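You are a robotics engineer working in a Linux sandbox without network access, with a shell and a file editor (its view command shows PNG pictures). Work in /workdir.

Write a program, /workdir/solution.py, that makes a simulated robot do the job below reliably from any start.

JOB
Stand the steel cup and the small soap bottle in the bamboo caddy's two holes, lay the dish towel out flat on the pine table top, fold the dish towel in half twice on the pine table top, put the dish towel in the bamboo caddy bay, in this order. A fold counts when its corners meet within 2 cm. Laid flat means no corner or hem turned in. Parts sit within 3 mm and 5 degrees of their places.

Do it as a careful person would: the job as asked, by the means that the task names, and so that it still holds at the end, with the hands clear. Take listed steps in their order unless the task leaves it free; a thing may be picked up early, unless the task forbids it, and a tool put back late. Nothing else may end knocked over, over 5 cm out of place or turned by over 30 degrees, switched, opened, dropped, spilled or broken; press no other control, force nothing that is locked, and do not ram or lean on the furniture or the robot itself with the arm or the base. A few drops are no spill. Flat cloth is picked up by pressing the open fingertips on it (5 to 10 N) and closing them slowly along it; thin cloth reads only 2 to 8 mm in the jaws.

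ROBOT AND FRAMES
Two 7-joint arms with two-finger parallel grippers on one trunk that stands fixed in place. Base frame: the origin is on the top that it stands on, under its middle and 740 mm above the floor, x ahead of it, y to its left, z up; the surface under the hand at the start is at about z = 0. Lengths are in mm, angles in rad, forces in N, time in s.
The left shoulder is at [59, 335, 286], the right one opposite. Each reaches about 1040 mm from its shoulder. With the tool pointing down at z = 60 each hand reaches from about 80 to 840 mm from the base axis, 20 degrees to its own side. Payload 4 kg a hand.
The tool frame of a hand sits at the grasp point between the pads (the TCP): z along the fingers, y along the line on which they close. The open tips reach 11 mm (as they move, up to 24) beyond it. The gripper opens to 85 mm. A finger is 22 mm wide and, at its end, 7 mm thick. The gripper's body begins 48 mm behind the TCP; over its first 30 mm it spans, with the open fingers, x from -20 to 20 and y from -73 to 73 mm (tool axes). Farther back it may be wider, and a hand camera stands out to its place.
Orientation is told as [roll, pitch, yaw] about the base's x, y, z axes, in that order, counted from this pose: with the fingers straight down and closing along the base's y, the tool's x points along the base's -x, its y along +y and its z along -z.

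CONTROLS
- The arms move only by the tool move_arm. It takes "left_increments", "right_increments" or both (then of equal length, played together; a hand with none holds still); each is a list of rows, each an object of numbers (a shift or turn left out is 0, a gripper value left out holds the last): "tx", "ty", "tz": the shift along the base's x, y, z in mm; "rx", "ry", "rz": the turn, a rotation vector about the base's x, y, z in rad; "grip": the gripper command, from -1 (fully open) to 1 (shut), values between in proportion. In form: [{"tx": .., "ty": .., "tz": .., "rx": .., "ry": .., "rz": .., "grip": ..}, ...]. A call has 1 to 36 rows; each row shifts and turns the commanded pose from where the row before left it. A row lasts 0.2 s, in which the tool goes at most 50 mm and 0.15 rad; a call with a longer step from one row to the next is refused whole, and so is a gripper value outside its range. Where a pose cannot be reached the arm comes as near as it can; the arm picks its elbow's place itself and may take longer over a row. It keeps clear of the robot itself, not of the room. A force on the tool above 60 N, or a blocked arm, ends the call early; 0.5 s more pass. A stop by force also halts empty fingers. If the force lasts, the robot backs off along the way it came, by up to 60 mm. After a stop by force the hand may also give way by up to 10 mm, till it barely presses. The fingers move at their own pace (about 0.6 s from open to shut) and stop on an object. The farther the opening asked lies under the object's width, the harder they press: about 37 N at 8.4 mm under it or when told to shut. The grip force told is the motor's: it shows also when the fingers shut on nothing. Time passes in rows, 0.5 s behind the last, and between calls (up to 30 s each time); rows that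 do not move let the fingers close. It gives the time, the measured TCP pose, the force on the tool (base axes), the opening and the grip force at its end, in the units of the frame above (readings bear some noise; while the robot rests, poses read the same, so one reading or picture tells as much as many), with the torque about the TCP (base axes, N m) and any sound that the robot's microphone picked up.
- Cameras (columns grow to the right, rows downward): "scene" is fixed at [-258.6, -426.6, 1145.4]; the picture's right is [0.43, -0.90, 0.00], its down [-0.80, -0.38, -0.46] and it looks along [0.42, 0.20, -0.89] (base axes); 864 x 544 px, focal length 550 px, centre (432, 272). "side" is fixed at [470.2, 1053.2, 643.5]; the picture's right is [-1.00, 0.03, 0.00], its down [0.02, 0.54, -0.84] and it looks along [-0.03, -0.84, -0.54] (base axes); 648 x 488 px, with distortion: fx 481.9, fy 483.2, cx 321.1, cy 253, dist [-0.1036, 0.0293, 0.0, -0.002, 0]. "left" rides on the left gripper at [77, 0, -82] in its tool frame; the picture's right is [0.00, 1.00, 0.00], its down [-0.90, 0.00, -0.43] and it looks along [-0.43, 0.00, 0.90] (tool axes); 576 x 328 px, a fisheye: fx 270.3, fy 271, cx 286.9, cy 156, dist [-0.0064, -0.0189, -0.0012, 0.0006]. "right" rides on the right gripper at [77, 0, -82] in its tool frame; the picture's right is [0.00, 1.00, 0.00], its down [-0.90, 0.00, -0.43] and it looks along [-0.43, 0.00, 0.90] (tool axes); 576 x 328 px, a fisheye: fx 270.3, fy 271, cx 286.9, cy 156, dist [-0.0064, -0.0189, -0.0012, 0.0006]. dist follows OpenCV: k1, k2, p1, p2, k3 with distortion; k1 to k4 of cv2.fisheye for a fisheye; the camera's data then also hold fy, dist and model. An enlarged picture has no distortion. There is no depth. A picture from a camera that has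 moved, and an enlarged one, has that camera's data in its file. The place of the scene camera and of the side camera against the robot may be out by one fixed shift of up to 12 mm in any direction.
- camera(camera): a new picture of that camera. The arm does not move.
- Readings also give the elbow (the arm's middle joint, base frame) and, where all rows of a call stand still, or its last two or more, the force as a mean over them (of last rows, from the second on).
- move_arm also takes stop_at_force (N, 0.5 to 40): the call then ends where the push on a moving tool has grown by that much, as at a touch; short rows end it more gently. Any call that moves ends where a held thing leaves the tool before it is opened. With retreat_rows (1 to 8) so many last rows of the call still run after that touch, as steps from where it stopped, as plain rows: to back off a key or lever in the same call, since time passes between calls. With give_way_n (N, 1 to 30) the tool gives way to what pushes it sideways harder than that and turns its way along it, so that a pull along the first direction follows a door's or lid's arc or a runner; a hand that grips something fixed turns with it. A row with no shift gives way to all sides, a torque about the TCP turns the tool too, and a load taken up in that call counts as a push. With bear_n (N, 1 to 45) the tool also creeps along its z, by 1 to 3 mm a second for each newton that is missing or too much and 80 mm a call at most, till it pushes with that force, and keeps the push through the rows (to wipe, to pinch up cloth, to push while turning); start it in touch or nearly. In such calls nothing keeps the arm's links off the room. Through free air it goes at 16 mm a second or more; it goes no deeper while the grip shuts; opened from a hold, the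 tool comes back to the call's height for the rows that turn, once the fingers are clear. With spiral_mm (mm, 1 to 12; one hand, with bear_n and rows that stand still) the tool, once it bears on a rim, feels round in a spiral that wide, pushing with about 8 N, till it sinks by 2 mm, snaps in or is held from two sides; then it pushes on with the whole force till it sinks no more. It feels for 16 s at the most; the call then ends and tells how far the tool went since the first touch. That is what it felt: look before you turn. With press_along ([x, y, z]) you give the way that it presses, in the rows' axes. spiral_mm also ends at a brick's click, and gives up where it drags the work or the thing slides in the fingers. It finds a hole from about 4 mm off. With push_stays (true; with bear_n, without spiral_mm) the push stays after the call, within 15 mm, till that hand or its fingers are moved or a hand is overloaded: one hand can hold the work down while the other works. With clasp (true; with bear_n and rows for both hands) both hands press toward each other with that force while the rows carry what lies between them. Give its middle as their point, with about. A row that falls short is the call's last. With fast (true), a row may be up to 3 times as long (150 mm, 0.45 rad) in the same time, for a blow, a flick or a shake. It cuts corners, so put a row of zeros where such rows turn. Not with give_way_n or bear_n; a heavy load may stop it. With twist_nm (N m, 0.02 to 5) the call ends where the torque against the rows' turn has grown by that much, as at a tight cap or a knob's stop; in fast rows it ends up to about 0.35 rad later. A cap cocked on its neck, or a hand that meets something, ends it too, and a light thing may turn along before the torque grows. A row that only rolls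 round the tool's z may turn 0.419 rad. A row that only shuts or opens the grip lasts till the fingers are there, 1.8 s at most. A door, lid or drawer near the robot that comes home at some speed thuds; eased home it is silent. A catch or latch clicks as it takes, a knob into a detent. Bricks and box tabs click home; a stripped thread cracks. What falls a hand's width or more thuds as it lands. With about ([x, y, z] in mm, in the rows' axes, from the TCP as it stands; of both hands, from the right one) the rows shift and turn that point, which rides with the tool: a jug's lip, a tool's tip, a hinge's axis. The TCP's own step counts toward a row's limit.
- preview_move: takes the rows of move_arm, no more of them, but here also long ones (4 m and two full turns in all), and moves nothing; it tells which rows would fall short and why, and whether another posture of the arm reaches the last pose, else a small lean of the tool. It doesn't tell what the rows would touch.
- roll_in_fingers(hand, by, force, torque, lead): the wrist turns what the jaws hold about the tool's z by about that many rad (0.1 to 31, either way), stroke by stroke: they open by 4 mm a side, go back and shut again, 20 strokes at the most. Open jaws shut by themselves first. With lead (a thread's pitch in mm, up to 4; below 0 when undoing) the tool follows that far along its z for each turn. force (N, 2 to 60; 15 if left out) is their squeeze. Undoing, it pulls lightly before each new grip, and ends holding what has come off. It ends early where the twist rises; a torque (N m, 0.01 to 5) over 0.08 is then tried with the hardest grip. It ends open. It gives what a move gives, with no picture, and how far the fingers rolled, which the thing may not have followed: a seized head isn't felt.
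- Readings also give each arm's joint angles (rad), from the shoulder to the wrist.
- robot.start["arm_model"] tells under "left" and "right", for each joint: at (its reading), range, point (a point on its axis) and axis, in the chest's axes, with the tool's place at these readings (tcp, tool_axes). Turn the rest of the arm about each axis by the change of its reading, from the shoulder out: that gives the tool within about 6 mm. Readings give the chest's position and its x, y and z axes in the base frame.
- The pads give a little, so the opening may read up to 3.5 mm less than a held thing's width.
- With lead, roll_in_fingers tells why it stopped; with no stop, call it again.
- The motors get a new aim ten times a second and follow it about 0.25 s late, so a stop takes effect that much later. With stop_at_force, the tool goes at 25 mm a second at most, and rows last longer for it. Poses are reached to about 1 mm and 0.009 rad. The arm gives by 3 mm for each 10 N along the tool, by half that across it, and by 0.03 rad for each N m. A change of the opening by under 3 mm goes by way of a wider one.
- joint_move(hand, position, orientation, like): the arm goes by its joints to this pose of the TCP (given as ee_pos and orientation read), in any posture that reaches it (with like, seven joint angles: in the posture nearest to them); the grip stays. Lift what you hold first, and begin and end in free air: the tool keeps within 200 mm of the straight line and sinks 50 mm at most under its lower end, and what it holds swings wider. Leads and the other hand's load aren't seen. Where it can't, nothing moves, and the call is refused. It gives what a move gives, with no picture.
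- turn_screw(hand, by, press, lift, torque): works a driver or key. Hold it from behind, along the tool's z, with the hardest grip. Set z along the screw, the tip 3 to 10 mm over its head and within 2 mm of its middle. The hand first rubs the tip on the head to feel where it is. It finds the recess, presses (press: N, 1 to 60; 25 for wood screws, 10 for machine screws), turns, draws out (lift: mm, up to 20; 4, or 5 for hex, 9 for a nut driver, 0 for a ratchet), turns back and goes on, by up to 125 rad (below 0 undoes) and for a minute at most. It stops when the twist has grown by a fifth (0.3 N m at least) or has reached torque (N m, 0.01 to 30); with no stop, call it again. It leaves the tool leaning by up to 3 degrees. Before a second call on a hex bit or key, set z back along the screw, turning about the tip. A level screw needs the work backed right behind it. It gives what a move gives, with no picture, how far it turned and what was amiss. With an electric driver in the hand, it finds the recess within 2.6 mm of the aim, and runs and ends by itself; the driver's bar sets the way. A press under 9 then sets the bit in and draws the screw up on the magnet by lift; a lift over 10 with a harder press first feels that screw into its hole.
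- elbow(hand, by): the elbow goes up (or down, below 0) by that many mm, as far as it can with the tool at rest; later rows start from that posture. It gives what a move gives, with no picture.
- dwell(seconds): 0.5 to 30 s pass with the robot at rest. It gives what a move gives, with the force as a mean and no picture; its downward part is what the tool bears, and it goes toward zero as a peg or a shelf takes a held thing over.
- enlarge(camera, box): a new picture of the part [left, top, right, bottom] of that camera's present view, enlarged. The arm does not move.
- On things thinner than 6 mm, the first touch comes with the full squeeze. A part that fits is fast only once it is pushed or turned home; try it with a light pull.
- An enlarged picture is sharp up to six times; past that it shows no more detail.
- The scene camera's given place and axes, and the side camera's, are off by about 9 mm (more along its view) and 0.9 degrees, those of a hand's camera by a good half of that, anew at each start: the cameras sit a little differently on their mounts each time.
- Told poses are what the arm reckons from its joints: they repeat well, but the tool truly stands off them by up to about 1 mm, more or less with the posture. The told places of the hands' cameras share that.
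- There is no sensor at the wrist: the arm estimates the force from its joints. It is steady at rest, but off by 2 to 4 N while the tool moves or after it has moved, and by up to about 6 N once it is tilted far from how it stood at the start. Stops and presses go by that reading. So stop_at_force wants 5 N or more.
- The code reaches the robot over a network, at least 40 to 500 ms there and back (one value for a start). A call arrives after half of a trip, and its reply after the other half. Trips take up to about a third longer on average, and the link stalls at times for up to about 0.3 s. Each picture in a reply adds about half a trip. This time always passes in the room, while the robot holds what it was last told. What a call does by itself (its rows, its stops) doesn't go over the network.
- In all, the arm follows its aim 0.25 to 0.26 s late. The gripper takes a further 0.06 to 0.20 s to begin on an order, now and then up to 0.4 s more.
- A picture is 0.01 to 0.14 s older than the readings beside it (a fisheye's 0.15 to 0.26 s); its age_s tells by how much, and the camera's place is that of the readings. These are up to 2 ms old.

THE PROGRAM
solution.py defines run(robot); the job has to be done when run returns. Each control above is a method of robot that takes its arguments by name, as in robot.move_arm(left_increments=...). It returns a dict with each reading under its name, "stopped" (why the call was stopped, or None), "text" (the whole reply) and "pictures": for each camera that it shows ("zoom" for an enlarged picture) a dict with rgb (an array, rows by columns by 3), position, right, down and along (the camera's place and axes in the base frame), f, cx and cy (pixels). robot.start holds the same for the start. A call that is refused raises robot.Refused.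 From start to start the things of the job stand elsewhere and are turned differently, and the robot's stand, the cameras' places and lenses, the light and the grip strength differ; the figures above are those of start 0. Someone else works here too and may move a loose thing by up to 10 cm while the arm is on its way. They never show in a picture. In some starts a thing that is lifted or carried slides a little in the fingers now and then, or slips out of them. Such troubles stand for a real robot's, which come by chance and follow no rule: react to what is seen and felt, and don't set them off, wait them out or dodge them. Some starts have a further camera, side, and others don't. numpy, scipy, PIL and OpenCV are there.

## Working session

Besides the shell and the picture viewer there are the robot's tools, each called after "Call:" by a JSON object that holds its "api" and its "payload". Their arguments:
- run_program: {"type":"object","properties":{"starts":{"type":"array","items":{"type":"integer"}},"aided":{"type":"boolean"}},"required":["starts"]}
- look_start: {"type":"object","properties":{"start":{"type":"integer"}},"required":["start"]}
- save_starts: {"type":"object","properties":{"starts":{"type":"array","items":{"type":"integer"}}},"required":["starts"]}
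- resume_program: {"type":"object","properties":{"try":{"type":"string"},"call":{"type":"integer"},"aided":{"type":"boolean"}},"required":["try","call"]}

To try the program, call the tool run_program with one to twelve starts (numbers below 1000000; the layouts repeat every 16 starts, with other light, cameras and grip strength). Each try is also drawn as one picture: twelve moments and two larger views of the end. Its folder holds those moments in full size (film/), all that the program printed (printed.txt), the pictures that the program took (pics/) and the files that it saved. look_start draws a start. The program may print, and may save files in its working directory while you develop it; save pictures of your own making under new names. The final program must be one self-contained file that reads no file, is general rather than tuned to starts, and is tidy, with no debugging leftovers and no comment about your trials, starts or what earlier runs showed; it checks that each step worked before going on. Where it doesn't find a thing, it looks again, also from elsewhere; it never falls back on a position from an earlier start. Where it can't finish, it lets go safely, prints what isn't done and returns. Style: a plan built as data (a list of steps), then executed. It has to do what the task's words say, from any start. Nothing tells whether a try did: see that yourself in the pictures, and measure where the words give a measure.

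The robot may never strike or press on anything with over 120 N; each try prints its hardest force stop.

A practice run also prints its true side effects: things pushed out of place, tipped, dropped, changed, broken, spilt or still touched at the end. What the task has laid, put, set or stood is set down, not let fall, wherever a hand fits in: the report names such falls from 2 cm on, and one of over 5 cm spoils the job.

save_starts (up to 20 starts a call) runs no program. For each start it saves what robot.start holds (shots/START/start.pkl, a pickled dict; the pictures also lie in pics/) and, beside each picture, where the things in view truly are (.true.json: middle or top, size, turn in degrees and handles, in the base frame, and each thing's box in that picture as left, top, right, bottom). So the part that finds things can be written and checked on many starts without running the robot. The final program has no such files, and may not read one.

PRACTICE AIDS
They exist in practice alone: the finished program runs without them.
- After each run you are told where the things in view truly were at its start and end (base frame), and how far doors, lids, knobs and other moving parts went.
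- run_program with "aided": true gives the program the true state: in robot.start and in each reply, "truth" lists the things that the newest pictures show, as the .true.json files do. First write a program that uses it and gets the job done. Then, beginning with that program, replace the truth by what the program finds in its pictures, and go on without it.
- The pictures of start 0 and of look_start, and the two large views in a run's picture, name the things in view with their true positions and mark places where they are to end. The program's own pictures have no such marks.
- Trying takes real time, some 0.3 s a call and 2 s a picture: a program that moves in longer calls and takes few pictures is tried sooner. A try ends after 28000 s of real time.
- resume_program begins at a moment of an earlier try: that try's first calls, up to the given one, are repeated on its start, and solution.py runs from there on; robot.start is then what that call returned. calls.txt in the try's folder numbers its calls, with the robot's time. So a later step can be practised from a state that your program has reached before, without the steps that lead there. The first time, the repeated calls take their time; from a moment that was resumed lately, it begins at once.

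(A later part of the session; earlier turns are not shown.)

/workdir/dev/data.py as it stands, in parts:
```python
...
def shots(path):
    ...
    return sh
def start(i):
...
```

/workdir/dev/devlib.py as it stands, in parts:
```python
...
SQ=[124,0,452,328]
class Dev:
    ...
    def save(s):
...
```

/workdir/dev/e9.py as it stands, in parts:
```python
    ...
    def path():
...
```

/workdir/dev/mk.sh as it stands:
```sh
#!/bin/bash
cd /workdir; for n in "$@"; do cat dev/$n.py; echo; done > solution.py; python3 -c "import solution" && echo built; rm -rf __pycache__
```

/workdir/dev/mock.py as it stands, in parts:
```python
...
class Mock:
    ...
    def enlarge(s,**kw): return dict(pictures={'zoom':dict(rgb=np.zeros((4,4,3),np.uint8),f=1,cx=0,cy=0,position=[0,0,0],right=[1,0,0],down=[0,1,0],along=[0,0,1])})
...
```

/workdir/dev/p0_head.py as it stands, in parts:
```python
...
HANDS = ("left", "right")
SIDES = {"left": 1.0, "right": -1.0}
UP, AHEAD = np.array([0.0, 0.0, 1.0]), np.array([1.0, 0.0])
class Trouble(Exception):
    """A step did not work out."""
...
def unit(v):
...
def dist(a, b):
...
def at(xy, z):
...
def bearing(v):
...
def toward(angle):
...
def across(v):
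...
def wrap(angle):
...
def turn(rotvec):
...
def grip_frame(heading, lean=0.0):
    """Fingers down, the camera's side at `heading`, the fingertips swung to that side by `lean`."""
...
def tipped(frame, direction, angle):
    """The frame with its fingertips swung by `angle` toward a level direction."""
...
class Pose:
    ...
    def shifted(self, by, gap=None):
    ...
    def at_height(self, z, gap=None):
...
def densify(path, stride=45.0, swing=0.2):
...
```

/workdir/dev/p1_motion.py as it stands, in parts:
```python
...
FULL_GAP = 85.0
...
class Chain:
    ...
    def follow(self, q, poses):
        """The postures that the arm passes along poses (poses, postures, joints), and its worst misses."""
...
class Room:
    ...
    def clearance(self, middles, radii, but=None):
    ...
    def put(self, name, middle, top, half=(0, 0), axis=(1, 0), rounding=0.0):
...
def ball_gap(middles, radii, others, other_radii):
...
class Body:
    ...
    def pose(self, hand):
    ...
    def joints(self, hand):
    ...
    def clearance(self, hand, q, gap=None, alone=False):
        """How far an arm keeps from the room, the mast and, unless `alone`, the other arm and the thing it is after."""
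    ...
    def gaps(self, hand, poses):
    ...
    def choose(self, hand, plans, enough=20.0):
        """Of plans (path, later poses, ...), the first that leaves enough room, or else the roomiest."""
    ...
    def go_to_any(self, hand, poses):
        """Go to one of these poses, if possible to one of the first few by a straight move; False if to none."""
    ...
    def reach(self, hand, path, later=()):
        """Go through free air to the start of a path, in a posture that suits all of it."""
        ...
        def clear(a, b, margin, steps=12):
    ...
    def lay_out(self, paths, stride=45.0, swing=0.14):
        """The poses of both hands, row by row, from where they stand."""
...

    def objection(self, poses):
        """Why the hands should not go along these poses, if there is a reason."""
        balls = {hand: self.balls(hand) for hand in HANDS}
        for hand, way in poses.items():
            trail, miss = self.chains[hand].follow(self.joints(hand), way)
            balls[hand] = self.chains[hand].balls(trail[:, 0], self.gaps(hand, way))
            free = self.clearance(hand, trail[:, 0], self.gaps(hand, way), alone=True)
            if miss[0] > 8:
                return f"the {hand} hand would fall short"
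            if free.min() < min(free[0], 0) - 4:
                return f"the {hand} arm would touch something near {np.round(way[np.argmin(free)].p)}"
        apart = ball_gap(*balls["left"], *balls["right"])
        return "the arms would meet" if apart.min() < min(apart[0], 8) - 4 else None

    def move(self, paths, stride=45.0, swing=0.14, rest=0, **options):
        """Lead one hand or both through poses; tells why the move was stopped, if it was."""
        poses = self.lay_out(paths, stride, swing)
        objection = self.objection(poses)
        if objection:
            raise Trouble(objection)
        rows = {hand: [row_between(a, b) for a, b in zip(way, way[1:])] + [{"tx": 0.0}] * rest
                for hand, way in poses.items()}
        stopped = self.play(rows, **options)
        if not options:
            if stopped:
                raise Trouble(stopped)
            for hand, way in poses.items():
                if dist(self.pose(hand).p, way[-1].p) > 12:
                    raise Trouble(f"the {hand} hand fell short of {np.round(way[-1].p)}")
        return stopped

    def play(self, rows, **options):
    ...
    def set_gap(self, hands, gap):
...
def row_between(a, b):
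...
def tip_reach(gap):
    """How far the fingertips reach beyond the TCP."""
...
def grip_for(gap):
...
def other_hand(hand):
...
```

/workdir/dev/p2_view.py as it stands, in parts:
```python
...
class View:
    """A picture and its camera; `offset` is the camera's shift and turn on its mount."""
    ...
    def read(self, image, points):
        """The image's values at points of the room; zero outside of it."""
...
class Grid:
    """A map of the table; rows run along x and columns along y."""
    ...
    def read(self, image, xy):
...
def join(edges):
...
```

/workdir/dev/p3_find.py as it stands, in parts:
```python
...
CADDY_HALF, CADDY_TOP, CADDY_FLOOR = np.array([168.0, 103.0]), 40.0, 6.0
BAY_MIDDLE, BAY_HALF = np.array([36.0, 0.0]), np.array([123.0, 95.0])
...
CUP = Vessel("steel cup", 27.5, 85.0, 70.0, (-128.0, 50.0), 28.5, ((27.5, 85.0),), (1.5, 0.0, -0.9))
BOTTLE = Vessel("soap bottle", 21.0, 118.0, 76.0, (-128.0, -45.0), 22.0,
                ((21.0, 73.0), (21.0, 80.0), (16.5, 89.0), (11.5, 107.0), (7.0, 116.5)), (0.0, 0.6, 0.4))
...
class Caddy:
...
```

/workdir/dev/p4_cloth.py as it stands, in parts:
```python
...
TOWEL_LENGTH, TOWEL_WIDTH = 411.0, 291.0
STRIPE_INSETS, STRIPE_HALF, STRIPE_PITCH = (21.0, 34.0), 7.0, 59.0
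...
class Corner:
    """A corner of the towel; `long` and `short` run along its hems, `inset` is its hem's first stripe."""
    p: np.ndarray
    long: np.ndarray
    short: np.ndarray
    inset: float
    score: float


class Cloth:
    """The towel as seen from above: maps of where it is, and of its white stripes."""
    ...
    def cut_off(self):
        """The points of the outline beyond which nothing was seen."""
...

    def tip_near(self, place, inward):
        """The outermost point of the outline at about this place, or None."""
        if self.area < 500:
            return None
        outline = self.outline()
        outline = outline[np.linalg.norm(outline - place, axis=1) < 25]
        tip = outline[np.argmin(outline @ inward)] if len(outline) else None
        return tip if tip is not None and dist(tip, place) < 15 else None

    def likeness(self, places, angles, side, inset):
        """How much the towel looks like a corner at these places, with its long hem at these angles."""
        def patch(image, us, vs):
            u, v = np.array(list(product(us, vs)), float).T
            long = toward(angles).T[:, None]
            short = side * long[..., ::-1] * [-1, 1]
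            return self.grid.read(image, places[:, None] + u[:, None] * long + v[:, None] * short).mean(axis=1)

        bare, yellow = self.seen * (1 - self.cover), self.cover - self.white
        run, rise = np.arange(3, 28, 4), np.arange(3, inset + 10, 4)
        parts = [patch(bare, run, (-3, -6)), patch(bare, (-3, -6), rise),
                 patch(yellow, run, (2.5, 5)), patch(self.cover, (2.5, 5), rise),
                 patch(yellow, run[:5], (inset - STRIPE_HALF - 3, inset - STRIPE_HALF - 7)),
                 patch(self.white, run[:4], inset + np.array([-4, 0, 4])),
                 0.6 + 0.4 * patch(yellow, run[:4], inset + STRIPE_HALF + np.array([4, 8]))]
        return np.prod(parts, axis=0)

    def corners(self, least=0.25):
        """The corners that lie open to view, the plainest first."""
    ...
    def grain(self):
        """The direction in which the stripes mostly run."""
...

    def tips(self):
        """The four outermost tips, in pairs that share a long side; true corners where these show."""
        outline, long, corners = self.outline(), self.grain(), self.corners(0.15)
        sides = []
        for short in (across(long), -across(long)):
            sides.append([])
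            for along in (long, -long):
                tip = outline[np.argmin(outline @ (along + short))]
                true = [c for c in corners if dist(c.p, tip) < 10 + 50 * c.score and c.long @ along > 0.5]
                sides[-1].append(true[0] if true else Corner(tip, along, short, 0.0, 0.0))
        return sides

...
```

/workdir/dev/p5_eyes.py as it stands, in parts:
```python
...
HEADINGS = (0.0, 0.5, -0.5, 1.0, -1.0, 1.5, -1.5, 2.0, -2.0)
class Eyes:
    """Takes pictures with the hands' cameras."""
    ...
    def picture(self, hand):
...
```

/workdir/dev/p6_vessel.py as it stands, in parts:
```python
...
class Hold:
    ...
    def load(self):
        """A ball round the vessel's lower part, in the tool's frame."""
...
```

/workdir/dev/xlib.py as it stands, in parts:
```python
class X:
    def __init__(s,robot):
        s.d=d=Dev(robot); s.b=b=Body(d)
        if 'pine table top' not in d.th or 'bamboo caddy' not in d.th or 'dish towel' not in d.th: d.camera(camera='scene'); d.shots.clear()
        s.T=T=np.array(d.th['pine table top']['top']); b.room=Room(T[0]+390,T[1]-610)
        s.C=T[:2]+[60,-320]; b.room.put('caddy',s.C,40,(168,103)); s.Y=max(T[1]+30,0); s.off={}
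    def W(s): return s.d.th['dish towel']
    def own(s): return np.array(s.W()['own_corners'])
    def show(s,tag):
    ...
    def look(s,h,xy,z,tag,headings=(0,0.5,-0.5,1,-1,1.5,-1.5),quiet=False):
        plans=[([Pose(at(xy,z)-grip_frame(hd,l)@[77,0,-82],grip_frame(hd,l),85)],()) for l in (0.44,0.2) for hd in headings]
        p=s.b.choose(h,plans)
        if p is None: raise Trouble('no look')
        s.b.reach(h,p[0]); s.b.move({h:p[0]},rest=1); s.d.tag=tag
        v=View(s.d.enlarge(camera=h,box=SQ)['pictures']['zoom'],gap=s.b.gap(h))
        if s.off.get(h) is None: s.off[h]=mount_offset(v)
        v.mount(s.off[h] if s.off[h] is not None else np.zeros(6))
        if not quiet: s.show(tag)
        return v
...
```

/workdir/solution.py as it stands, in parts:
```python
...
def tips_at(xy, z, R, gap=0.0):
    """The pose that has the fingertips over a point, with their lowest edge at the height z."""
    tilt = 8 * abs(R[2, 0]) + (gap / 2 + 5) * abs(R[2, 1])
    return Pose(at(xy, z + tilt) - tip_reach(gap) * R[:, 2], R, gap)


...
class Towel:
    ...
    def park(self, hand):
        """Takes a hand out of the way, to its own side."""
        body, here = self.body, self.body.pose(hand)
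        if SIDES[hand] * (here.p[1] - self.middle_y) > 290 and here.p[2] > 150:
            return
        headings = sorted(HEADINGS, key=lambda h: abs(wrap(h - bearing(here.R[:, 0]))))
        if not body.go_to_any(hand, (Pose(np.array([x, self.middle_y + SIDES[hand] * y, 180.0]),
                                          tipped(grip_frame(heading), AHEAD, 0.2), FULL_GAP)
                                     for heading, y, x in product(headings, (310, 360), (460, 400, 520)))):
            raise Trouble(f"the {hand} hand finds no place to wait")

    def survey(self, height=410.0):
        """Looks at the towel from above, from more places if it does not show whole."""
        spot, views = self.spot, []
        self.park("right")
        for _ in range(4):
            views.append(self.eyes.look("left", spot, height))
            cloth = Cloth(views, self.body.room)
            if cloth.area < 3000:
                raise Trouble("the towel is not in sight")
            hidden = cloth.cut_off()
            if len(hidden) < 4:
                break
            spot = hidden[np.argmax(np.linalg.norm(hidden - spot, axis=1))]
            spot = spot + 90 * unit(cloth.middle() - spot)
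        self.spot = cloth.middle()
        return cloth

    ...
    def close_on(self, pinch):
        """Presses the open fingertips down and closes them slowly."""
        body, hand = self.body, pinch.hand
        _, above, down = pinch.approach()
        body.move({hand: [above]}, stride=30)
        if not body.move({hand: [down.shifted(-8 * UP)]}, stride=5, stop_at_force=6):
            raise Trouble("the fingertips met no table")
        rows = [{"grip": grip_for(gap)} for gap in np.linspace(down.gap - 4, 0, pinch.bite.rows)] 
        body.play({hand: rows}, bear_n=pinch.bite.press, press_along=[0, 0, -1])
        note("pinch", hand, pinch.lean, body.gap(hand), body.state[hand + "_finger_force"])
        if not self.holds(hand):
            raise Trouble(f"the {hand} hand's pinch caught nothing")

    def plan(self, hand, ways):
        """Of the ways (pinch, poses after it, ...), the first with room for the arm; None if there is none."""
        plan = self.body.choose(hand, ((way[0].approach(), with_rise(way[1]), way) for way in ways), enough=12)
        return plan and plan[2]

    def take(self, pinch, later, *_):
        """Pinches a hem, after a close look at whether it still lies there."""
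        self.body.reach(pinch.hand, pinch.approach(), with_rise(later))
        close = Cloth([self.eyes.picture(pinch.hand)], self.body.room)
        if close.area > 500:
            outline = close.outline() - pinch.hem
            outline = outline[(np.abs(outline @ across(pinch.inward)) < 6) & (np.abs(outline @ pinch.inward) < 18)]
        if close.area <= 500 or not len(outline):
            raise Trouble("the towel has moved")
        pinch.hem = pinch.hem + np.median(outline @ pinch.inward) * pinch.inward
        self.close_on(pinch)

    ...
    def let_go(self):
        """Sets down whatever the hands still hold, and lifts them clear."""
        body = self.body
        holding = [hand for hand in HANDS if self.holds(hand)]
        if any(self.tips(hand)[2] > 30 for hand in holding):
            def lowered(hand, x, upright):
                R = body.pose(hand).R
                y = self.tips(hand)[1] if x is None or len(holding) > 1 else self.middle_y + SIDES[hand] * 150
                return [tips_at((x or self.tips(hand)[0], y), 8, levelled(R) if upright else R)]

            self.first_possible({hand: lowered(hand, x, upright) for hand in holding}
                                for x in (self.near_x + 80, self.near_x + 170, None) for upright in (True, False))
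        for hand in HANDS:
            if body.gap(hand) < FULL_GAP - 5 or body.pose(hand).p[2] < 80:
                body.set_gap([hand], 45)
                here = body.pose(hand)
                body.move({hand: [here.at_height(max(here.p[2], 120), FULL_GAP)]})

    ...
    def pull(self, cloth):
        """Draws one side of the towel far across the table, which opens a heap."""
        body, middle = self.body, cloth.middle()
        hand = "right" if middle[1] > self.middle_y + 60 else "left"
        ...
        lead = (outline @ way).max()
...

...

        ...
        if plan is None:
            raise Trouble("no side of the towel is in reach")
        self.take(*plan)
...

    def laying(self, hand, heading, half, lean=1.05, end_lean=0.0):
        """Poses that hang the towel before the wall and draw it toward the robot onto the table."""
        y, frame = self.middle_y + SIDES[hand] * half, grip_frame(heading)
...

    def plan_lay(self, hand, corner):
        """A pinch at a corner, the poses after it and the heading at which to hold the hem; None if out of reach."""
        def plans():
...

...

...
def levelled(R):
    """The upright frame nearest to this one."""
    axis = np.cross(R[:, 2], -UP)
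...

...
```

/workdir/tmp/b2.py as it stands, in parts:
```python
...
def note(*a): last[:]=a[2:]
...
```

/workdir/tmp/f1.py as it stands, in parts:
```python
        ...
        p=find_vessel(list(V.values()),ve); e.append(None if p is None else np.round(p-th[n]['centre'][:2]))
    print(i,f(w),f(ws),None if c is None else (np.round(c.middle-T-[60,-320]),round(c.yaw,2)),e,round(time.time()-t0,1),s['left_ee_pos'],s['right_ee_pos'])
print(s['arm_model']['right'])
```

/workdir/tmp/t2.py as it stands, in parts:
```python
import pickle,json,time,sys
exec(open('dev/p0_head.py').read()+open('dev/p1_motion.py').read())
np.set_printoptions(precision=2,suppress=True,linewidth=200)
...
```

```bash
cd /workdir; cat > tmp/tz.py <<'E'
exec(open('/workdir/tmp/views.py').read())
R_=[]
for r in sorted(glob.glob('/workdir/runs/01[01]*')+glob.glob('/workdir/runs/02*')+glob.glob('/workdir/runs/01[4-9]*')):
    if not os.path.exists(r+'/log.pkl'): continue
    L=pickle.load(open(r+'/log.pkl','rb'))
    for l in L:
        s=l['state']
        if l['kw'].get('stop_at_force')==6 and s['stopped']:
            h='left' if 'left_increments' in l['kw'] else 'right'
            R=Rotation.from_euler('xyz',s[h+'_orientation']).as_matrix()@np.diag([-1.,1,-1]); g=s[h+'_finger_gap']
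            z=s[h+'_ee_pos'][2]+tip_reach(g)*R[2,2]-8*abs(R[2,0])-(g/2+5)*abs(R[2,1])
            R_.append((h=='left',g,abs(R[2,0]),z,s[h+'_wrist_force'][2],*s[h+'_ee_pos'][:2]))
R_=np.array(R_)
for h in (0,1):
  for g0,g1 in((-1,3),(30,45),(45,52),(52,80)):
    for l0,l1 in ((0,.1),(.1,.35),(.35,1)):
        m=R_[(R_[:,0]==h)&(R_[:,1]>g0)&(R_[:,1]<=g1)&(R_[:,2]>=l0)&(R_[:,2]<l1)]
        if len(m): print(h,g0,l0,len(m),np.percentile(m[:,3],[0,10,50,90,100]),'F',np.percentile(m[:,4],[10,50,90]))
E
python3 tmp/tz.py; python3 tmp/lg.py 010.0 30 70
```

```text
0 -1 0 3 [-0.54 -0.3   0.67  1.    1.08] F [2.62 2.7  3.26]
0 30 0 51 [-1.03 -0.57  0.98  2.25  4.35] F [0.4 1.5 2.9]
0 30 0.1 23 [0.13 0.68 1.57 2.63 3.5 ] F [-0.48  1.    2.44]
0 30 0.35 14 [0.38 0.71 1.1  1.25 3.02] F [0.6  1.3  2.07]
0 45 0 15 [-1.17 -0.7   0.32  1.52  1.65] F [0.04 1.6  2.72]
0 45 0.1 2 [-0.02 -0.    0.07  0.15  0.17] F [2.3 2.7 3.1]
0 52 0 11 [-2.19 -2.07 -0.46  0.14  2.76] F [-0.1  1.5  3.5]
1 -1 0 9 [0.97 1.13 1.56 1.78 1.78] F [0.06 1.5  1.72]
1 30 0 65 [-0.77 -0.3   1.12  1.72 13.94] F [0.38 1.7  3.26]
1 45 0 19 [-1.21 -0.98  0.12  0.99  1.31] F [0.3  1.3  2.32]
1 52 0 13 [-2.24 -2.08 -1.58 -0.27 -0.19] F [0.76 1.8  2.46]
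30 move_ f1t {'stop_at_force': 6} [('l', 5)] 74.7 stopped in row 5 (left hand): the force on the tool changed by as much |l [498, 269, 24] F[2, 0, 2] g44.4,0.1 |r [461, -292, 180] F[0, 0, 1] g85.3,0.0
31 move_ f1t {'bear_n': 7} [('l', 10)] 78.2  |l [498, 268, 26] F[0, -3, 6] g2.0,36.5 |r [461, -292, 180] F[1, 0, 1] g85.3,0.1
32 joint f1t {'hand': 'right'} [] 82.4  |l [498, 268, 26] F[0, -4, 7] g2.0,36.8 |r [383, -22, 243] F[0, 0, 1] g85.3,0.1
33 joint f1t {'hand': 'right'} [] 85.7  |l [498, 268, 26] F[-1, -4, 6] g2.0,36.6 |r [655, -10, 107] F[1, 0, 1] g85.3,0.0
34 move_ f1t {} [('r', 3)] 87.2  |l [498, 268, 26] F[-1, -4, 6] g2.0,36.3 |r [654, -10, 107] F[1, 0, 0] g85.3,0.0
35 enlarge f1t
36 move_ f1t {} [('r', 3)] 90.4  |l [498, 268, 26] F[-2, -3, 6] g2.0,37.0 |r [677, -50, 40] F[0, 1, 0] g44.1,0.0
37 move_ f1t {'stop_at_force': 6} [('r', 5)] 92.2 stopped in row 5 (right hand): the force on the tool changed by as muc |l [498, 268, 26] F[0, -1, 1] g1.7,36.9 |r [677, -50, 27] F[1, 1, 2] g44.1,0.3
38 move_ f1t {'bear_n': 7} [('r', 10)] 96.1  |l [498, 268, 26] F[-1, -2, 2] g1.7,37.5 |r [678, -49, 28] F[0, 0, 7] g2.0,36.9
39 enlarge f1p
40 move_ f1p {} [('l', 18), ('r', 18)] 101.3  |l [308, 169, 55] F[2, 0, -1] g0.9,36.1 |r [500, -156, 51] F[0, 2, 2] g2.0,36.5
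41 enlarge f1v
42 enlarge f1v
43 move_ f1v {} [('l', 4), ('r', 4)] 104.5  |l [288, 158, 32] F[1, 0, -1] g0.9,36.1 |r [479, -168, 33] F[0, 2, 1] g2.0,37.1
44 move_ f1v {} [('l', 4), ('r', 4)] 111.7  |l [288, 158, 33] F[-1, 1, 1] g50.5,0.0 |r [479, -168, 33] F[0, 0, 4] g49.9,0.1
45 move_ f1v {} [('l', 5), ('r', 5)] 113.6  |l [257, 142, 103] F[1, 0, -3] g84.7,0.1 |r [448, -185, 103] F[0, 0, 1] g84.7,0.1
46 joint f1 {'hand': 'right'} [] 116.5  |l [257, 142, 102] F[0, 0, -2] g84.7,0.2 |r [474, -282, 125] F[1, 0, 1] g84.7,0.0
47 joint f1 {'hand': 'right'} [] 119.4  |l [257, 142, 102] F[0, 0, -2] g84.7,0.2 |r [460, -292, 180] F[1, -1, 0] g84.7,0.1
48 move_ f1 {} [('r', 3)] 121.0  |l [257, 142, 102] F[1, 0, -2] g84.7,0.1 |r [460, -292, 180] F[1, 0, 0] g84.7,0.1
49 move_ f1 {} [('l', 14)] 124.7  |l [300, -89, 304] F[0, -1, -1] g84.7,0.1 |r [460, -292, 180] F[1, 0, 0] g84.7,0.0
50 enlarge f1
51 move_ f2t {} [('l', 13)] 129.0  |l [460, 328, 180] F[-1, 0, -2] g84.7,0.1 |r [460, -292, 180] F[2, -1, 1] g84.7,0.0
52 joint f2t {'hand': 'right'} [] 133.5  |l [460, 328, 180] F[0, -1, -1] g84.7,0.1 |r [433, -188, 163] F[1, 0, 1] g84.7,0.0
53 joint f2t {'hand': 'right'} [] 137.6  |l [460, 328, 180] F[-2, -1, -2] g84.7,0.1 |r [326, 178, 117] F[1, 0, 0] g84.7,0.0
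54 move_ f2t {} [('r', 3)] 139.1  |l [460, 328, 180] F[-1, 0, -2] g84.7,0.2 |r [325, 178, 117] F[1, 0, 0] g84.7,0.1
55 enlarge f2t
56 move_ f2t {} [('r', 3)] 142.0  |l [460, 328, 180] F[-1, 0, -1] g84.7,0.1 |r [325, 178, 38] F[0, 0, 1] g48.1,0.1
57 move_ f2t {'stop_at_force': 6} [('r', 5)] 144.0 stopped in row 5 (right hand): the force on the tool changed by as muc |l [460, 328, 180] F[-1, 0, -2] g84.7,0.1 |r [325, 179, 24] F[1, 0, 3] g48.1,0.7
58 move_ f2t {'bear_n': 7} [('r', 10)] 152.0  |l [460, 328, 180] F[-1, 0, -1] g84.7,0.0 |r [327, 179, 27] F[2, 0, 7] g7.2,3.3
59 enlarge f2p
60 move_ f2p {} [('r', 14)] 156.6  |l [460, 328, 180] F[0, -1, -2] g84.7,0.1 |r [419, 15, 159] F[1, 1, 2] g4.3,37.1
61 enlarge f2m
62 move_ f2m {} [('r', 10)] 160.2  |l [460, 328, 180] F[0, -1, -1] g84.7,0.2 |r [491, -103, 59] F[1, 1, 0] g4.3,36.7
63 enlarge f2v
64 move_ f2v {} [('r', 4)] 162.5  |l [460, 328, 180] F[-1, 0, -1] g84.7,0.0 |r [504, -125, 36] F[0, 1, 1] g4.3,36.7
65 move_ f2v {} [('r', 4)] 165.2  |l [460, 328, 180] F[-1, 0, -1] g84.7,0.0 |r [504, -125, 37] F[0, 1, 2] g50.5,0.0
66 move_ f2v {} [('r', 5)] 167.1  |l [460, 328, 180] F[-1, 0, -1] g84.7,0.0 |r [521, -155, 107] F[0, 1, 1] g85.3,0.0
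67 move_ f2 {} [('r', 8)] 169.6  |l [460, 328, 180] F[1, -2, -2] g84.7,0.0 |r [460, -292, 180] F[1, 1, 0] g85.3,0.1
68 move_ f2 {} [('l', 13)] 173.3  |l [400, 38, 224] F[0, 1, -3] g84.7,0.1 |r [460, -292, 180] F[0, 0, 0] g85.3,0.0
69 enlarge f2
```

```bash
cd /workdir; cp dev/p7_towel.py dev/p7_old.py; python3 - <<'E'
s=open('dev/p1_motion.py').read()
old=s[s.index("    def objection(self, poses):"):s.index("    def move(self, paths")]
new='''    def snag(self, hand, poses):
        """Why a hand cannot go along these poses, if there is a reason."""
        trail, miss = self.chains[hand].follow(self.joints(hand), poses)
        free = self.clearance(hand, trail[:, 0], self.gaps(hand, poses), alone=True)
        if miss[0] > 8:
            return f"the {hand} hand would fall short"
        if free.min() < min(free[0], 0) - 4:
            return f"the {hand} arm would touch something near {np.round(poses[np.argmin(free)].p)}"
        return None

    def objection(self, poses):
        """Why the hands should not go along these poses, if there is a reason."""
        balls = {hand: self.balls(hand) for hand in HANDS}
        for hand, way in poses.items():
            snag = self.snag(hand, way)
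            if snag:
                return snag
            trail = self.chains[hand].follow(self.joints(hand), way)[0]
            balls[hand] = self.chains[hand].balls(trail[:, 0], self.gaps(hand, way))
        apart = ball_gap(*balls["left"], *balls["right"])
        return "the arms would meet" if apart.min() < min(apart[0], 8) - 4 else None

    def move_somehow(self, choices, count=None, **options):
        """Makes the first of these moves that can be made, as far as its first `count` poses.

        Each choice lists, for each hand, paths that do equally well.
        """
        for choice in choices:
            paths = {hand: next((path for path in ways if not self.snag(hand, densify([self.pose(hand), *path]))), None)
                     for hand, ways in choice.items()}
            if all(paths.values()) and not self.objection(self.lay_out(paths)):
                return self.move({hand: path[:count] for hand, path in paths.items()}, **options)
        raise Trouble("the arms have no room to go on")

'''
s=s.replace(old,new); open('dev/p1_motion.py','w').write(s)

s=open('dev/p4_cloth.py').read()
s=s.replace('''    inset: float
    score: float
''','''    inset: float
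    score: float
    blunt: float = 0.0
''')
s=s[:s.index("    def tips(self):")]+'''    def sides(self):
        """The four outermost tips, as two pairs that share a long side, the nearer pair and the left tips first."""
        outline, long = self.outline(), self.grain()
        long = long * np.sign(-long[1])
        return [[self.squared(outline[np.argmin(outline @ (along + short))], along, short) for along in (long, -long)]
                for short in (across(long), -across(long))]

    def squared(self, tip, long, short):
        """The corner in which the two edges beside a tip meet, scored by the stripes next to it."""
        outline, lines = self.outline(), []
        off = outline - tip
        for along, aside in ((long, short), (short, long)):
            points = outline[(off @ along > 24) & (off @ along < 85) & (np.abs(off @ aside) < 0.5 * (off @ along) + 8)]
            if len(points) >= 10:
                line = cv2.fitLine(points.astype(np.float32), cv2.DIST_HUBER, 0, 0.01, 0.01)[:, 0].astype(float)
                lines.append((line[2:], line[:2] * np.sign(line[:2] @ along)))
        if len(lines) < 2 or abs(lines[0][1] @ lines[1][1]) > 0.6:
            return Corner(tip, long, short, 0.0, 0.0, 60.0)
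        (a, long), (b, short) = lines
        p = a + long * ((b - a) @ across(short)) / (long @ across(short))
        blunt = ((outline - p) @ unit(long + short))[np.linalg.norm(outline - p, axis=1) < 60].min(initial=60)
        score, inset = max((self.striped(p, long, short, inset + shift, 112), inset)
                           for inset in STRIPE_INSETS for shift in (-3, -1.5, 0, 1.5, 3))
        return Corner(p, long, short, inset, score, float(blunt))

    def striped(self, p, long, short, inset, depth):
        """How well the stripes beside a corner match those of a hem that lies flat, from 0 to 1."""
        u, v = np.arange(14, 42, 3.0), np.arange(1, depth, 1.0)
        white = self.grid.read(self.white, p + u[:, None, None] * long + v[:, None] * short).mean(axis=0)
        wanted = np.abs((v - inset + STRIPE_PITCH / 2) % STRIPE_PITCH - STRIPE_PITCH / 2) < STRIPE_HALF
        return float(np.minimum(white, wanted).sum() / np.maximum(white, wanted).sum())

    def edge_at(self, place, outward):
        """Where the outline crosses the line through a place, farthest in this direction."""
        outline = self.outline()
        off = outline - place
        return place + outward * (off @ outward)[np.abs(off @ across(outward)) < 10].max(initial=0.0)

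    def shift_to(self, later, place):
        """How the outline near a place has shifted in a later look; None if it is not found again."""
        points = self.outline()
        points = points[np.linalg.norm(points - place, axis=1) < 45]
        points = points[later.grid.read(cv2.erode(later.seen, np.ones((9, 9))), points) > 0.5]
        if later.area < 300:
            return None
        if len(points) < 12:
            return np.zeros(2)
        edge = later.mask ^ ndimage.binary_erosion(later.mask)
        away = np.minimum(cv2.distanceTransform((~edge).astype(np.uint8), cv2.DIST_L2, 5) * later.grid.step, 8)
        shifts = Grid((-14, -14), (15, 15), 1.0).xy.reshape(-1, 2)
        misses = later.grid.read(away, points + shifts[:, None]).mean(axis=1) + 0.04 * np.linalg.norm(shifts, axis=1)
        return shifts[np.argmin(misses)] if misses.min() < 4.5 else None
'''
old=s[s.index("    def tip_near("):s.index("    def likeness(")]
s=s.replace(old,'')
open('dev/p4_cloth.py','w').write(s)
E
cat > dev/p7_towel.py <<'E'
# ---------------------------------------------------------------- holding cloth

CORNER_INSET, RISE, LAYER = 14.0, 70.0, 2.0
SWEEP_GAP, SWEEP_LENGTH = 48.0, 62.0


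def tips_at(xy, z, R, gap=0.0):
    """The pose that has the fingertips over a point, with their lowest edge at the height z."""
    tilt = 8 * abs(R[2, 0]) + (gap / 2 + 5) * abs(R[2, 1])
    return Pose(at(xy, z + tilt) - tip_reach(gap) * R[:, 2], R, gap)


def levelled(R):
    """The upright frame nearest to this one."""
    axis = np.cross(R[:, 2], -UP)
    return turn(unit(axis) * np.arccos(np.clip(-R[2, 2], -1, 1))) @ R


def with_rise(poses):
    return [*poses, poses[-1].shifted(RISE * UP, FULL_GAP)]


def sweeping(xy, z, R, way, lean):
    """Poses in which the hinder one of the open fingers strokes a hem that was turned back out again."""
    return [tips_at(xy, z, R, SWEEP_GAP), tips_at(xy + SWEEP_LENGTH * way, z, tipped(R, way, lean), SWEEP_GAP)]


@dataclass(frozen=True)
class Bite:
    """How far inside an edge the inner finger comes down, and by how much the outer one stands lower."""
    depth: float
    step: float

    @property
    def gap(self):
        return self.depth + 7


HEM_BITE, DOUBLE_BITE, STACK_BITE = Bite(42, 0), Bite(48, 3), Bite(55, 5)


@dataclass
class Pinch:
    """A hold across an edge of the cloth; the inner finger stays in its place while the outer one closes."""
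    hand: str
    edge: np.ndarray
    inward: np.ndarray
    heading: float
    lean: float
    bite: Bite

    def middle(self):
        return self.edge + self.bite.depth * self.inward

    def closing(self, gap, z=0.0):
        R = tipped(grip_frame(self.heading, self.lean), self.inward, self.bite.step / (max(gap, 14) + 7))
        return tips_at(self.middle() - gap / 2 * self.inward, z, R, gap)

    def approach(self):
        down = self.closing(self.bite.gap)
        return [down.shifted(-95 * down.R[:, 2], FULL_GAP), down.shifted(18 * UP, down.gap), down]

    def turned(self, inward):
        """The upright frame in which the held cloth runs from the fingers in this direction."""
        return grip_frame(self.heading + wrap(bearing(inward) - bearing(self.inward)))


def pinches(hand, edge, inward, bite=HEM_BITE):
    """The ways of pinching an edge at a point, the squarest first."""
    for skew, lean in ((0, 0), (0, 0.25), (0, -0.25), (0, 0.5), (0, -0.5), (0.35, 0.3), (-0.35, 0.3),
                       (0.35, -0.3), (-0.35, -0.3), (0.35, 0.55), (-0.35, 0.55)):
        angle = bearing(inward) + skew
        for heading in sorted(wrap(angle + np.array([-0.5, 0.5]) * np.pi), key=lambda h: abs(h - 0.3 * SIDES[hand])):
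            yield Pinch(hand, edge, toward(angle), heading, lean, bite)


class ClothHands:
    """Looks at the towel, pinches it and lets it go."""

    def __init__(self, site):
        self.site, self.body, self.eyes = site, site.body, site.eyes
        self.spot, self.cloth = None, None

    @property
    def home(self):
        """The middle of the near hem of the towel where it is laid out."""
        beside_caddy = self.site.caddy.place(CADDY_HALF * [[1, 1], [1, -1], [-1, 1], [-1, -1]])[:, 1].max()
        return np.array([min(self.body.room.back - TOWEL_WIDTH - 80, 320.0), max(beside_caddy + TOWEL_LENGTH / 2 + 50, 0.0)])

    def park(self, hand):
        """Takes a hand out of the way, to its own side."""
        body, here, middle = self.body, self.body.pose(hand), self.home[1]
        if SIDES[hand] * (here.p[1] - middle) > 290 and here.p[2] > 150:
            return
        headings = sorted(HEADINGS, key=lambda h: abs(wrap(h - bearing(here.R[:, 0]))))
        if not body.go_to_any(hand, (Pose(np.array([x, middle + SIDES[hand] * y, 180.0]),
                                          tipped(grip_frame(heading), AHEAD, 0.2), FULL_GAP)
                                     for heading, y, x in product(headings, (310, 360), (460, 400, 520)))):
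            raise Trouble(f"the {hand} hand finds no place to wait")

    def rough_spots(self):
        """Places at which to look for the towel, the likeliest first."""
        room = self.body.room
        if self.spot is not None:
            yield self.spot
        cloth = Cloth([View(self.body.robot.camera(camera="scene")["pictures"]["scene"])], room)
        if cloth.area > 1500:
            yield cloth.middle()
        for behind, beside in product((280, 480), (950, 650, 350)):
            yield np.array([room.back - behind, room.right + beside])

    def survey(self, height=410.0):
        """Looks at the towel from above, from more places if it does not show whole."""
        for spot in self.rough_spots():
            hand, views = "left" if spot[1] > self.home[1] - 170 else "right", []
            self.park(other_hand(hand))
            for _ in range(4):
                views.append(self.eyes.look(hand, spot, height))
                cloth = Cloth(views, self.body.room)
                hidden = cloth.cut_off() if cloth.area > 3000 else []
                if len(hidden) < 4:
                    break
                spot = hidden[np.argmax(np.linalg.norm(hidden - spot, axis=1))]
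                spot = spot + 90 * unit(cloth.middle() - spot)
            if cloth.area > 3000:
                self.spot, self.cloth = cloth.middle(), cloth
                return cloth
        raise Trouble("the towel is not in sight")

    def holds(self, hand):
        return 0.6 < self.body.gap(hand) < 25

    def check_holds(self, hands):
        if not all(self.holds(hand) for hand in hands):
            raise Trouble("the towel is not in the fingers")

    def tips(self, hand):
        here = self.body.pose(hand)
        return here.p + tip_reach(self.body.gap(hand)) * here.R[:, 2]

    def plan(self, hand, ways):
        """Of the ways (pinch, poses after it, ...), the first with room for the arm; None if there is none."""
        plan = self.body.choose(hand, ((way[0].approach(), with_rise(way[1]), way) for way in ways), enough=12)
        return plan and plan[2]

    def touch(self, hand, down):
        """Lowers the fingertips onto the table or the cloth."""
        self.body.move({hand: [down.shifted(18 * UP, down.gap)]}, stride=30)
        if not self.body.move({hand: [down.shifted(-8 * UP)]}, stride=5, stop_at_force=6):
            raise Trouble("the fingertips met no table")

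    def take(self, pinch, later, *_):
        """Pinches an edge after a close look at it; gives how far from its expected place it lay."""
        body, hand = self.body, pinch.hand
        body.reach(hand, pinch.approach(), with_rise(later))
        shift = self.cloth.shift_to(Cloth([self.eyes.picture(hand)], body.room), pinch.edge)
        note("take", hand, pinch.edge.round(), round(pinch.heading, 1), pinch.lean, shift)
        if shift is None:
            raise Trouble("the towel has moved")
        pinch.edge = pinch.edge + shift
        self.touch(hand, pinch.approach()[-1])
        poses = [pinch.closing(gap) for gap in np.linspace(pinch.bite.gap, 0, 10)]
        rows = [{**row_between(a, b), "tz": 0.0} for a, b in zip(poses, poses[1:])]
        body.play({hand: [{"tx": 0.0}] + rows}, bear_n=7, press_along=[0, 0, -1])
        body.play({hand: [{"tz": 6.0}, {"tz": 6.0}, {"tx": 0.0}]})
        note("gap", body.gap(hand))
        self.check_holds([hand])
        return shift

    def release(self, hands, way=None, z=None):
        """Opens the fingers and rises; with a `way`, after stroking the held edge out along it at the height z."""
        body, places = self.body, {hand: self.tips(hand)[:2] for hand in hands}
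        body.play({hand: [{"grip": grip_for(gap)} for gap in np.linspace(0, SWEEP_GAP, 5)[1:]] for hand in hands})
        if way is not None:
            body.move_somehow([{hand: [with_rise(sweeping(places[hand], z, body.pose(hand).R, way, lean))
                                       for lean in (0.0, 0.15, 0.3, 0.45)] for hand in hands}], 2, stride=8)
        body.move({hand: [body.pose(hand).shifted(30 * UP), body.pose(hand).shifted(RISE * UP, FULL_GAP)]
                   for hand in hands}, stride=25)

    def let_go(self):
        """Sets down whatever the hands still hold, and lifts them clear."""
        body = self.body
        holding = [hand for hand in HANDS if self.holds(hand)]
        if any(self.tips(hand)[2] > 30 for hand in holding):
            def lowered(hand, ahead):
                xy, R = self.tips(hand)[:2], body.pose(hand).R
                if ahead:
                    xy = self.home + [ahead, xy[1] - self.home[1] if len(holding) > 1 else SIDES[hand] * 150]
                return [[tips_at(xy, 8, frame)] for frame in (levelled(R), R)]

            body.move_somehow(({hand: lowered(hand, ahead) for hand in holding} for ahead in (80, 170, 0)), stride=25)
        for hand in HANDS:
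            if body.gap(hand) < FULL_GAP - 5 or body.pose(hand).p[2] < 80:
                body.set_gap([hand], 45)
                here = body.pose(hand)
                body.move({hand: [here.at_height(max(here.p[2], 120), FULL_GAP)]})

    def brush(self, start, end, clear):
        """Strokes over the cloth with the shut fingertips, `clear` above where they touch it at the start."""
        body, way = self.body, unit(end - start)

        def plans(hand):
            for lean, heading in product((0.0, 0.2, -0.2, 0.4), sorted(wrap(bearing(way) + np.arange(4) * np.pi / 2), key=abs)):
                down = tips_at(start, 0, grip_frame(heading, lean))
                yield [down.shifted(90 * UP, 0.0), down], with_rise([down.shifted(at(end - start, 0))])

        for hand in sorted(HANDS, key=lambda hand: -SIDES[hand] * (start[1] - self.home[1])):
            plan = body.choose(hand, plans(hand), 10)
            if not plan:
                self.park(other_hand(hand))
                plan = body.choose(hand, plans(hand), 10)
            if plan:
                body.reach(hand, *plan)
                self.touch(hand, plan[0][1])
                here = body.pose(hand).shifted(clear * UP)
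                body.move({hand: [here, here.shifted(at(end - start, 0))]}, stride=7)
                body.move({hand: [body.pose(hand).shifted(30 * UP), body.pose(hand).shifted(90 * UP, FULL_GAP)]}, stride=30)
                return


# ---------------------------------------------------------------- spreading the towel

HANG_HEIGHT = TOWEL_WIDTH + 15


def beside_corner(corner):
    """The point of the long hem at which a corner is held."""
    return corner.p + (CORNER_INSET + 1.5 * np.clip(corner.blunt - 5, 0, 12) * (corner.blunt < 60)) * corner.long


def faults(sides):
    """The corners of an open towel that do not lie flat."""
    found = []
    for side, end in product(range(2), repeat=2):
        corner, across_it, along_it = sides[side][end], sides[1 - side][end], sides[side][1 - end]
        narrow = dist(corner.p, across_it.p) < TOWEL_WIDTH - 12 and corner.score < across_it.score + 0.15
        short = dist(corner.p, along_it.p) < TOWEL_LENGTH - 14
        if narrow or short or corner.blunt > 7 or corner.score < 0.4:
            found.append(corner)
    return found


class Spreader:
    """Lays the towel out flat."""

    def __init__(self, hands):
        self.hands, self.body = hands, hands.body

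    def spread(self):
        hands, laid, brushed = self.hands, False, False
        for _ in range(V['rounds']):
            cloth = hands.survey()
            share, sides = cloth.area / (TOWEL_LENGTH * TOWEL_WIDTH), cloth.sides()
            wrong = faults(sides)
            watch("spread", cloth, sides, wrong)
            if laid and share > 0.95 and not wrong:
                return
            try:
                if laid and share > 0.88 and not brushed:
                    brushed = True
                    for corner in wrong:
                        inward = unit(corner.long + corner.short)
                        note("brush", corner.p.round())
                        hands.brush(corner.p + 66 * inward, corner.p - 20 * inward, V['brush'])
                    continue
                order = sides[::-1] if laid else sorted(sides, key=lambda side: -sum(c.score - c.blunt / 40 for c in side))
                brushed, laid = False, share > 0.45 and any(self.lay(side, sides[side is sides[0]]) for side in order)
                if not laid:
                    self.pull(cloth)
            except Trouble as trouble:
                note("TROUBLE", trouble)
                hands.let_go()
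        raise Trouble("the towel does not lie flat")

    def pull(self, cloth):
        """Draws one side of the towel across the table, which opens a heap."""
        hands, middle, home = self.hands, cloth.middle(), self.hands.home
        hand = "right" if middle[1] > home[1] + 60 else "left"
        way, outline = unit(home + [160, 380 if hand == "left" else -200] - middle), cloth.outline()
        goal, lead = middle + V['pull'] * way, (outline @ way).max()
        choices = [(c.p @ way - lead + 150 * c.score - 40, pinches(hand, beside_corner(c), c.short)) for c in cloth.corners(0.5)]
        for angle in (0, 0.4, -0.4, 0.8, -0.8):
            outward = toward(bearing(way) + angle)
            tip = outline[np.argmax(outline @ outward)]
            choices.append((tip @ way - lead, pinches(hand, tip, -outward)))

        def plans():
            for _, ways in sorted(choices, key=lambda choice: -choice[0]):
                for pinch in ways:
                    frame = pinch.turned(pinch.inward - way)
                    yield pinch, [pinch.closing(0, 40), tips_at((pinch.middle() + goal) / 2, V['pullz'], frame),
                                  tips_at(goal - 40 * way, 40, frame), tips_at(goal, 8, frame)]

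        hands.park(other_hand(hand))
        plan = hands.plan(hand, plans())
        if plan is None:
            raise Trouble("no side of the towel is in reach")
        note("pull", hand, goal.round())
        hands.take(*plan)
        self.body.move({hand: plan[1]}, stride=25)
        hands.release([hand])
        hands.spot = goal - 200 * way

    def laying(self, hand, heading, half, lean=1.05, end_lean=0.0):
        """Poses that hang the towel before the wall and draw it toward the robot onto the table."""
        end, y = self.hands.home + [HEM_BITE.depth, SIDES[hand] * half]
        far = min(end + TOWEL_WIDTH + 60, self.body.room.back - 32)
        marks = ((far - 30, HANG_HEIGHT + 10, lean), (far, HANG_HEIGHT - 20, lean), (end + 50, 25, end_lean + 0.2), (end, 8, end_lean))
        return [tips_at((x, y), z, tipped(grip_frame(heading), AHEAD, angle)) for x, z, angle in marks]

    def plan_lay(self, hand, corner):
        """A pinch at a corner, the poses after it and the heading at which to hold the hem; None if out of reach."""
        def plans():
            for pinch in pinches(hand, beside_corner(corner), corner.short):
                heading = -SIDES[hand] * np.pi / 2 * np.sign(toward(pinch.heading) @ corner.long)
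                for end_lean in (0.0, -0.3):
                    yield pinch, [pinch.closing(0, 50), *self.laying(hand, heading, 190, end_lean=end_lean)], heading

        return self.hands.plan(hand, plans())

    def lay(self, side, other_side):
        """Lifts the towel by two tips, draws the hem between them taut and lays it down; False if they are out of reach."""
        hands, body = self.hands, self.body
        if side[0].p[1] - side[1].p[1] < 150:
            return False
        hands.park("left")
        plans = {hand: self.plan_lay(hand, corner) for hand, corner in zip(HANDS, side)}
        if not all(plans.values()):
            return False
        turned_over = (side[0].short + side[1].short)[0] < 0
        note("lay", "far" if turned_over else "near")
        for hand in HANDS:
            hands.take(*plans[hand])
        body.move({hand: plans[hand][1][:1] for hand in HANDS}, stride=25)
        half = min(dist(*map(hands.tips, HANDS)) / 2 - 15, 170)
        trailing = (other_side[0].p + other_side[1].p) / 2

        def lifts(hand, share):
            for first_lean, lean in product((0.6, 1.05), (1.05, 0.85, 1.2)):
                hang = self.laying(hand, plans[hand][2], half, lean)[0]
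                place = (hang.p + tip_reach(0) * hang.R[:, 2])[:2] - [0, SIDES[hand] * half]
                place = place + share * (np.minimum(trailing, [place[0], np.inf]) - place) + [0, SIDES[hand] * half]
                yield [tips_at(place, HANG_HEIGHT, tipped(grip_frame(plans[hand][2]), AHEAD, first_lean)), hang]

        body.move_somehow(({hand: lifts(hand, share) for hand in HANDS} for share in (1, 0.75, 0.5, 0.25, 0)), stride=30)
        body.move({hand: [body.pose(hand).shifted([0, SIDES[hand] * (196 - half), 0])] for hand in HANDS},
                  stride=4, stop_at_force=5.5)
        half = (hands.tips("left")[1] - hands.tips("right")[1]) / 2
        note("taut", round(2 * half))
        hands.check_holds(HANDS)
        body.move_somehow([{hand: [with_rise(self.laying(hand, plans[hand][2], half - 3, lean, end)[1:])
                                   for end, lean in product((0.0, -0.15, -0.3), (1.05, 0.85, 1.2))] for hand in HANDS}],
                          3, stride=20)
        hands.release(HANDS, -AHEAD if turned_over else None, V['sweep'])
        hands.spot = hands.home + [TOWEL_WIDTH / 2, 0]
        return True


# ---------------------------------------------------------------- folding and stowing the towel

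def folding(pinch, goal, z, end_lean):
    """Poses that carry a pinched edge over the towel to the place `goal`."""
    way, half = unit(goal - pinch.edge), dist(goal, pinch.edge) / 2
    end, top = goal - pinch.bite.depth * way, 0.88 * (half - pinch.bite.depth)
    marks = ((pinch.middle() + 8 * way, 22, 0), (goal - half * way, top, 0.5), (end - 25 * way, z + 22, 1), (end, z, 1))
    return [tips_at(xy, height, tipped(pinch.turned(way), way, share * end_lean)) for xy, height, share in marks]


class Folder:
    """Folds the towel and puts it into the caddy."""

    def __init__(self, hands):
        self.hands, self.body = hands, hands.body

    def fold(self, moves, bite, layers):
        """Carries edges over to their goals; `moves` gives each hand's edge and goal."""
        hands, z = self.hands, 2 * layers * LAYER

        def plans(hand, edge, goal):
            for pinch, lean in product(pinches(hand, edge, unit(goal - edge), bite), (0.0, 0.15, 0.3)):
                path = folding(pinch, goal, z + 6, lean)
                yield pinch, [*path, *sweeping(goal - bite.depth * unit(goal - edge), z, path[-1].R, unit(goal - edge), lean)], lean

        found = {hand: hands.plan(hand, plans(hand, *move)) for hand, move in moves.items()}
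        if not all(found.values()):
            return False
        paths = {}
        for hand, (pinch, later, lean) in found.items():
            paths[hand] = folding(pinch, moves[hand][1] + hands.take(pinch, later), z + 6, lean)
        self.body.move(paths, stride=16, rest=1)
        hands.check_holds(moves)
        hands.release(list(moves), unit(sum(goal - edge for edge, goal in moves.values())), z + V['sweep'] - 2)
        return True

    def fold_once(self):
        """Folds the far hem onto the near one."""
        hands = self.hands
        near, far = hands.cloth.sides()
        hands.park("left")
        moves = {hand: tuple(c.p + CORNER_INSET * c.long for c in pair) for hand, *pair in zip(HANDS, far, near)}
        if not self.fold(moves, HEM_BITE, 1):
            raise Trouble("the towel's corners are out of reach")
        hands.spot = (3 * (near[0].p + near[1].p) + far[0].p + far[1].p) / 8
        cloth = hands.survey()
        watch("fold1", cloth, cloth.sides(), [])

    def fold_again(self):
        """Folds the left end onto the right one."""
        hands = self.hands
        near, far = hands.cloth.sides()
        left, right = (a.p + V['inset2'] * unit(b.p - a.p) for a, b in zip(near, far))
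        hands.park("left")
        if not self.fold({"right": (left, right)}, DOUBLE_BITE, 2):
            raise Trouble("the towel's end is out of reach")
        hands.spot = (3 * (near[1].p + far[1].p) + near[0].p + far[0].p) / 8
        cloth = hands.survey(330)
        watch("fold2", cloth, cloth.sides(), [])

    def stow(self):
        """Lifts the folded towel by its spine and lays it into the bay, open end first."""
        hands, body, site = self.hands, self.body, self.hands.site
        cloth, bite = hands.cloth, Bite(V['stow'], 5)
        near, far = cloth.sides()
        inward = unit(near[1].p + far[1].p - near[0].p - far[0].p)
        spine, hanging = cloth.edge_at(cloth.middle(), -inward), TOWEL_LENGTH / 2 - bite.depth
        hands.park("left")
        way = toward(site.caddy.yaw) * np.sign(np.cos(site.caddy.yaw))
        tail = site.caddy.place(BAY_MIDDLE) - TOWEL_LENGTH / 4 * way

        def plans():
            for pinch, lean, low in product(pinches("right", spine, inward, bite), (0.0, 0.3, -0.3), (0.0, -0.2)):
                frame = pinch.turned(-way)
                yield pinch, [pinch.closing(0, 25), tips_at(pinch.middle() + 0.5 * hanging * inward, 0.65 * hanging, pinch.turned(inward)),
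                              tips_at(pinch.middle() + 0.9 * hanging * inward, hanging + 70, tipped(pinch.turned(inward), AHEAD, lean)),
                              tips_at(tail + 30 * way, hanging + 70, tipped(frame, way, lean)),
                              tips_at(tail + 4 * way, hanging + 16, tipped(frame, way, lean)),
                              tips_at(tail + 0.55 * hanging * way, 0.62 * hanging, tipped(frame, way, low)),
                              tips_at(tail + hanging * way, CADDY_FLOOR + V['stowz'], frame)]

        body.target = "caddy"
        plan = hands.plan("right", plans())
        if plan is None:
            raise Trouble("the folded towel is out of reach")
        hands.take(*plan)
        body.move({"right": plan[1][:4]}, stride=22, rest=3)
        watch("hang", None, None, None)
        hands.check_holds(["right"])
        body.move({"right": plan[1][4:]}, stride=14, rest=1)
        hands.release(["right"])
        body.target = None
        hands.spot = site.caddy.place(BAY_MIDDLE)
        cloth = hands.survey(330)
        watch("stow", cloth, cloth.sides(), [])
E
cat > dev/e21.py <<'E'
V={}
class FakeSite:
    def __init__(s,x):
        s.body=x.b; s.eyes=Eyes(x.b); s.caddy=Caddy(np.array(x.d.th['bamboo caddy']['centre'][:2],float) if 'centre' in x.d.th.get('bamboo caddy',{}) else x.C,0.); s.caddy=Caddy(x.C,0.)
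        for v in (CUP,BOTTLE): x.b.room.put(v.name,s.caddy.place(v.hole),6+v.height,rounding=v.radius)
        for hand,chain in x.b.chains.items(): x.b.room.put(hand+' pillar',chain.points[1],chain.points[1,2]+55,rounding=50)
def make_watch(x):
    n=[0]
    def watch(tag,cloth,sides,wrong):
        if cloth is None: x.d.tag=tag; x.d.enlarge(camera='right',box=SQ); x.show(tag); x.d.tag='w'; return
        n[0]+=1; x.d.shots[-1]['tag']=t=f'{tag}{n[0]}' if tag=='spread' else tag; x.show(f'== {t} call {len(x.d.log)}'); c=x.own(); out=[]
        for s in sides:
            for k in s:
                i=np.argmin(np.linalg.norm(c[:,:2]-k.p,axis=1)); d=c[i,:2]-k.p
                out.append(f"{'*' if any(k is w for w in wrong) else ' '}c{i} b{k.blunt:.0f} s{k.score:.2f} i{k.inset:.0f} d({d@k.long:.0f},{d@k.short:.0f},z{c[i,2]:.0f})")
        P=np.array([[k.p for k in s] for s in sides]); pair=lambda i,j:round(dist(c[i],c[j]))
        note(f'   A{cloth.area/TOWEL_LENGTH/TOWEL_WIDTH:.3f} L',np.linalg.norm(P[:,0]-P[:,1],axis=1).round(),'W',np.linalg.norm(P[0]-P[1],axis=1).round(),'|'.join(out),
             '' if tag=='spread' else f'PAIRS {pair(0,1)} {pair(2,3)} ALL {max(pair(i,j) for i,j in combinations(range(4),2))}')
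    return watch
def setup(robot):
    global watch
    x=X(robot); d=x.d
    if 'rgb' not in d.start.get('pictures',{}).get('left',{}): d.start=dict(d.start,pictures={'left':{'rgb':np.zeros((328,576,3))}})
    watch=make_watch(x); x.rng=np.random.default_rng(int(abs(sum(x.W()['centre']))*10+abs(robot.start['left_ee_pos'][0])*10)); return x,ClothHands(FakeSite(x))
def run(robot):
    x,hands=setup(robot); ch=lambda *a:a[x.rng.integers(len(a))]
    V.update(rounds=8,pull=ch(330,380),pullz=ch(90,160),sweep=ch(2.0,3.5),brush=1.5,inset2=ch(55,72),stow=ch(46,56),stowz=ch(6,18)); note(V)
    try:
        Spreader(hands).spread(); f=Folder(hands); f.fold_once(); f.fold_again(); f.stow()
    except Trouble as e: print('TROUBLE',e); note('END',e)
    finally: x.d.save()
E
dev/mk.sh p0_head p1_motion p2_view p3_find p4_cloth p5_eyes p6_vessel p7_towel devlib xlib e21
```

```text
Traceback (most recent call last):
  File "<string>", line 1, in <module>
    import solution
  File "/workdir/solution.py", line 1906, in <module>
    def xlay(x,t,idx,end_lean,z,bite=Bite(),inset=14):
                                     ~~~~^^
TypeError: Bite.__init__() missing 2 required positional arguments: 'depth' and 'step'
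```

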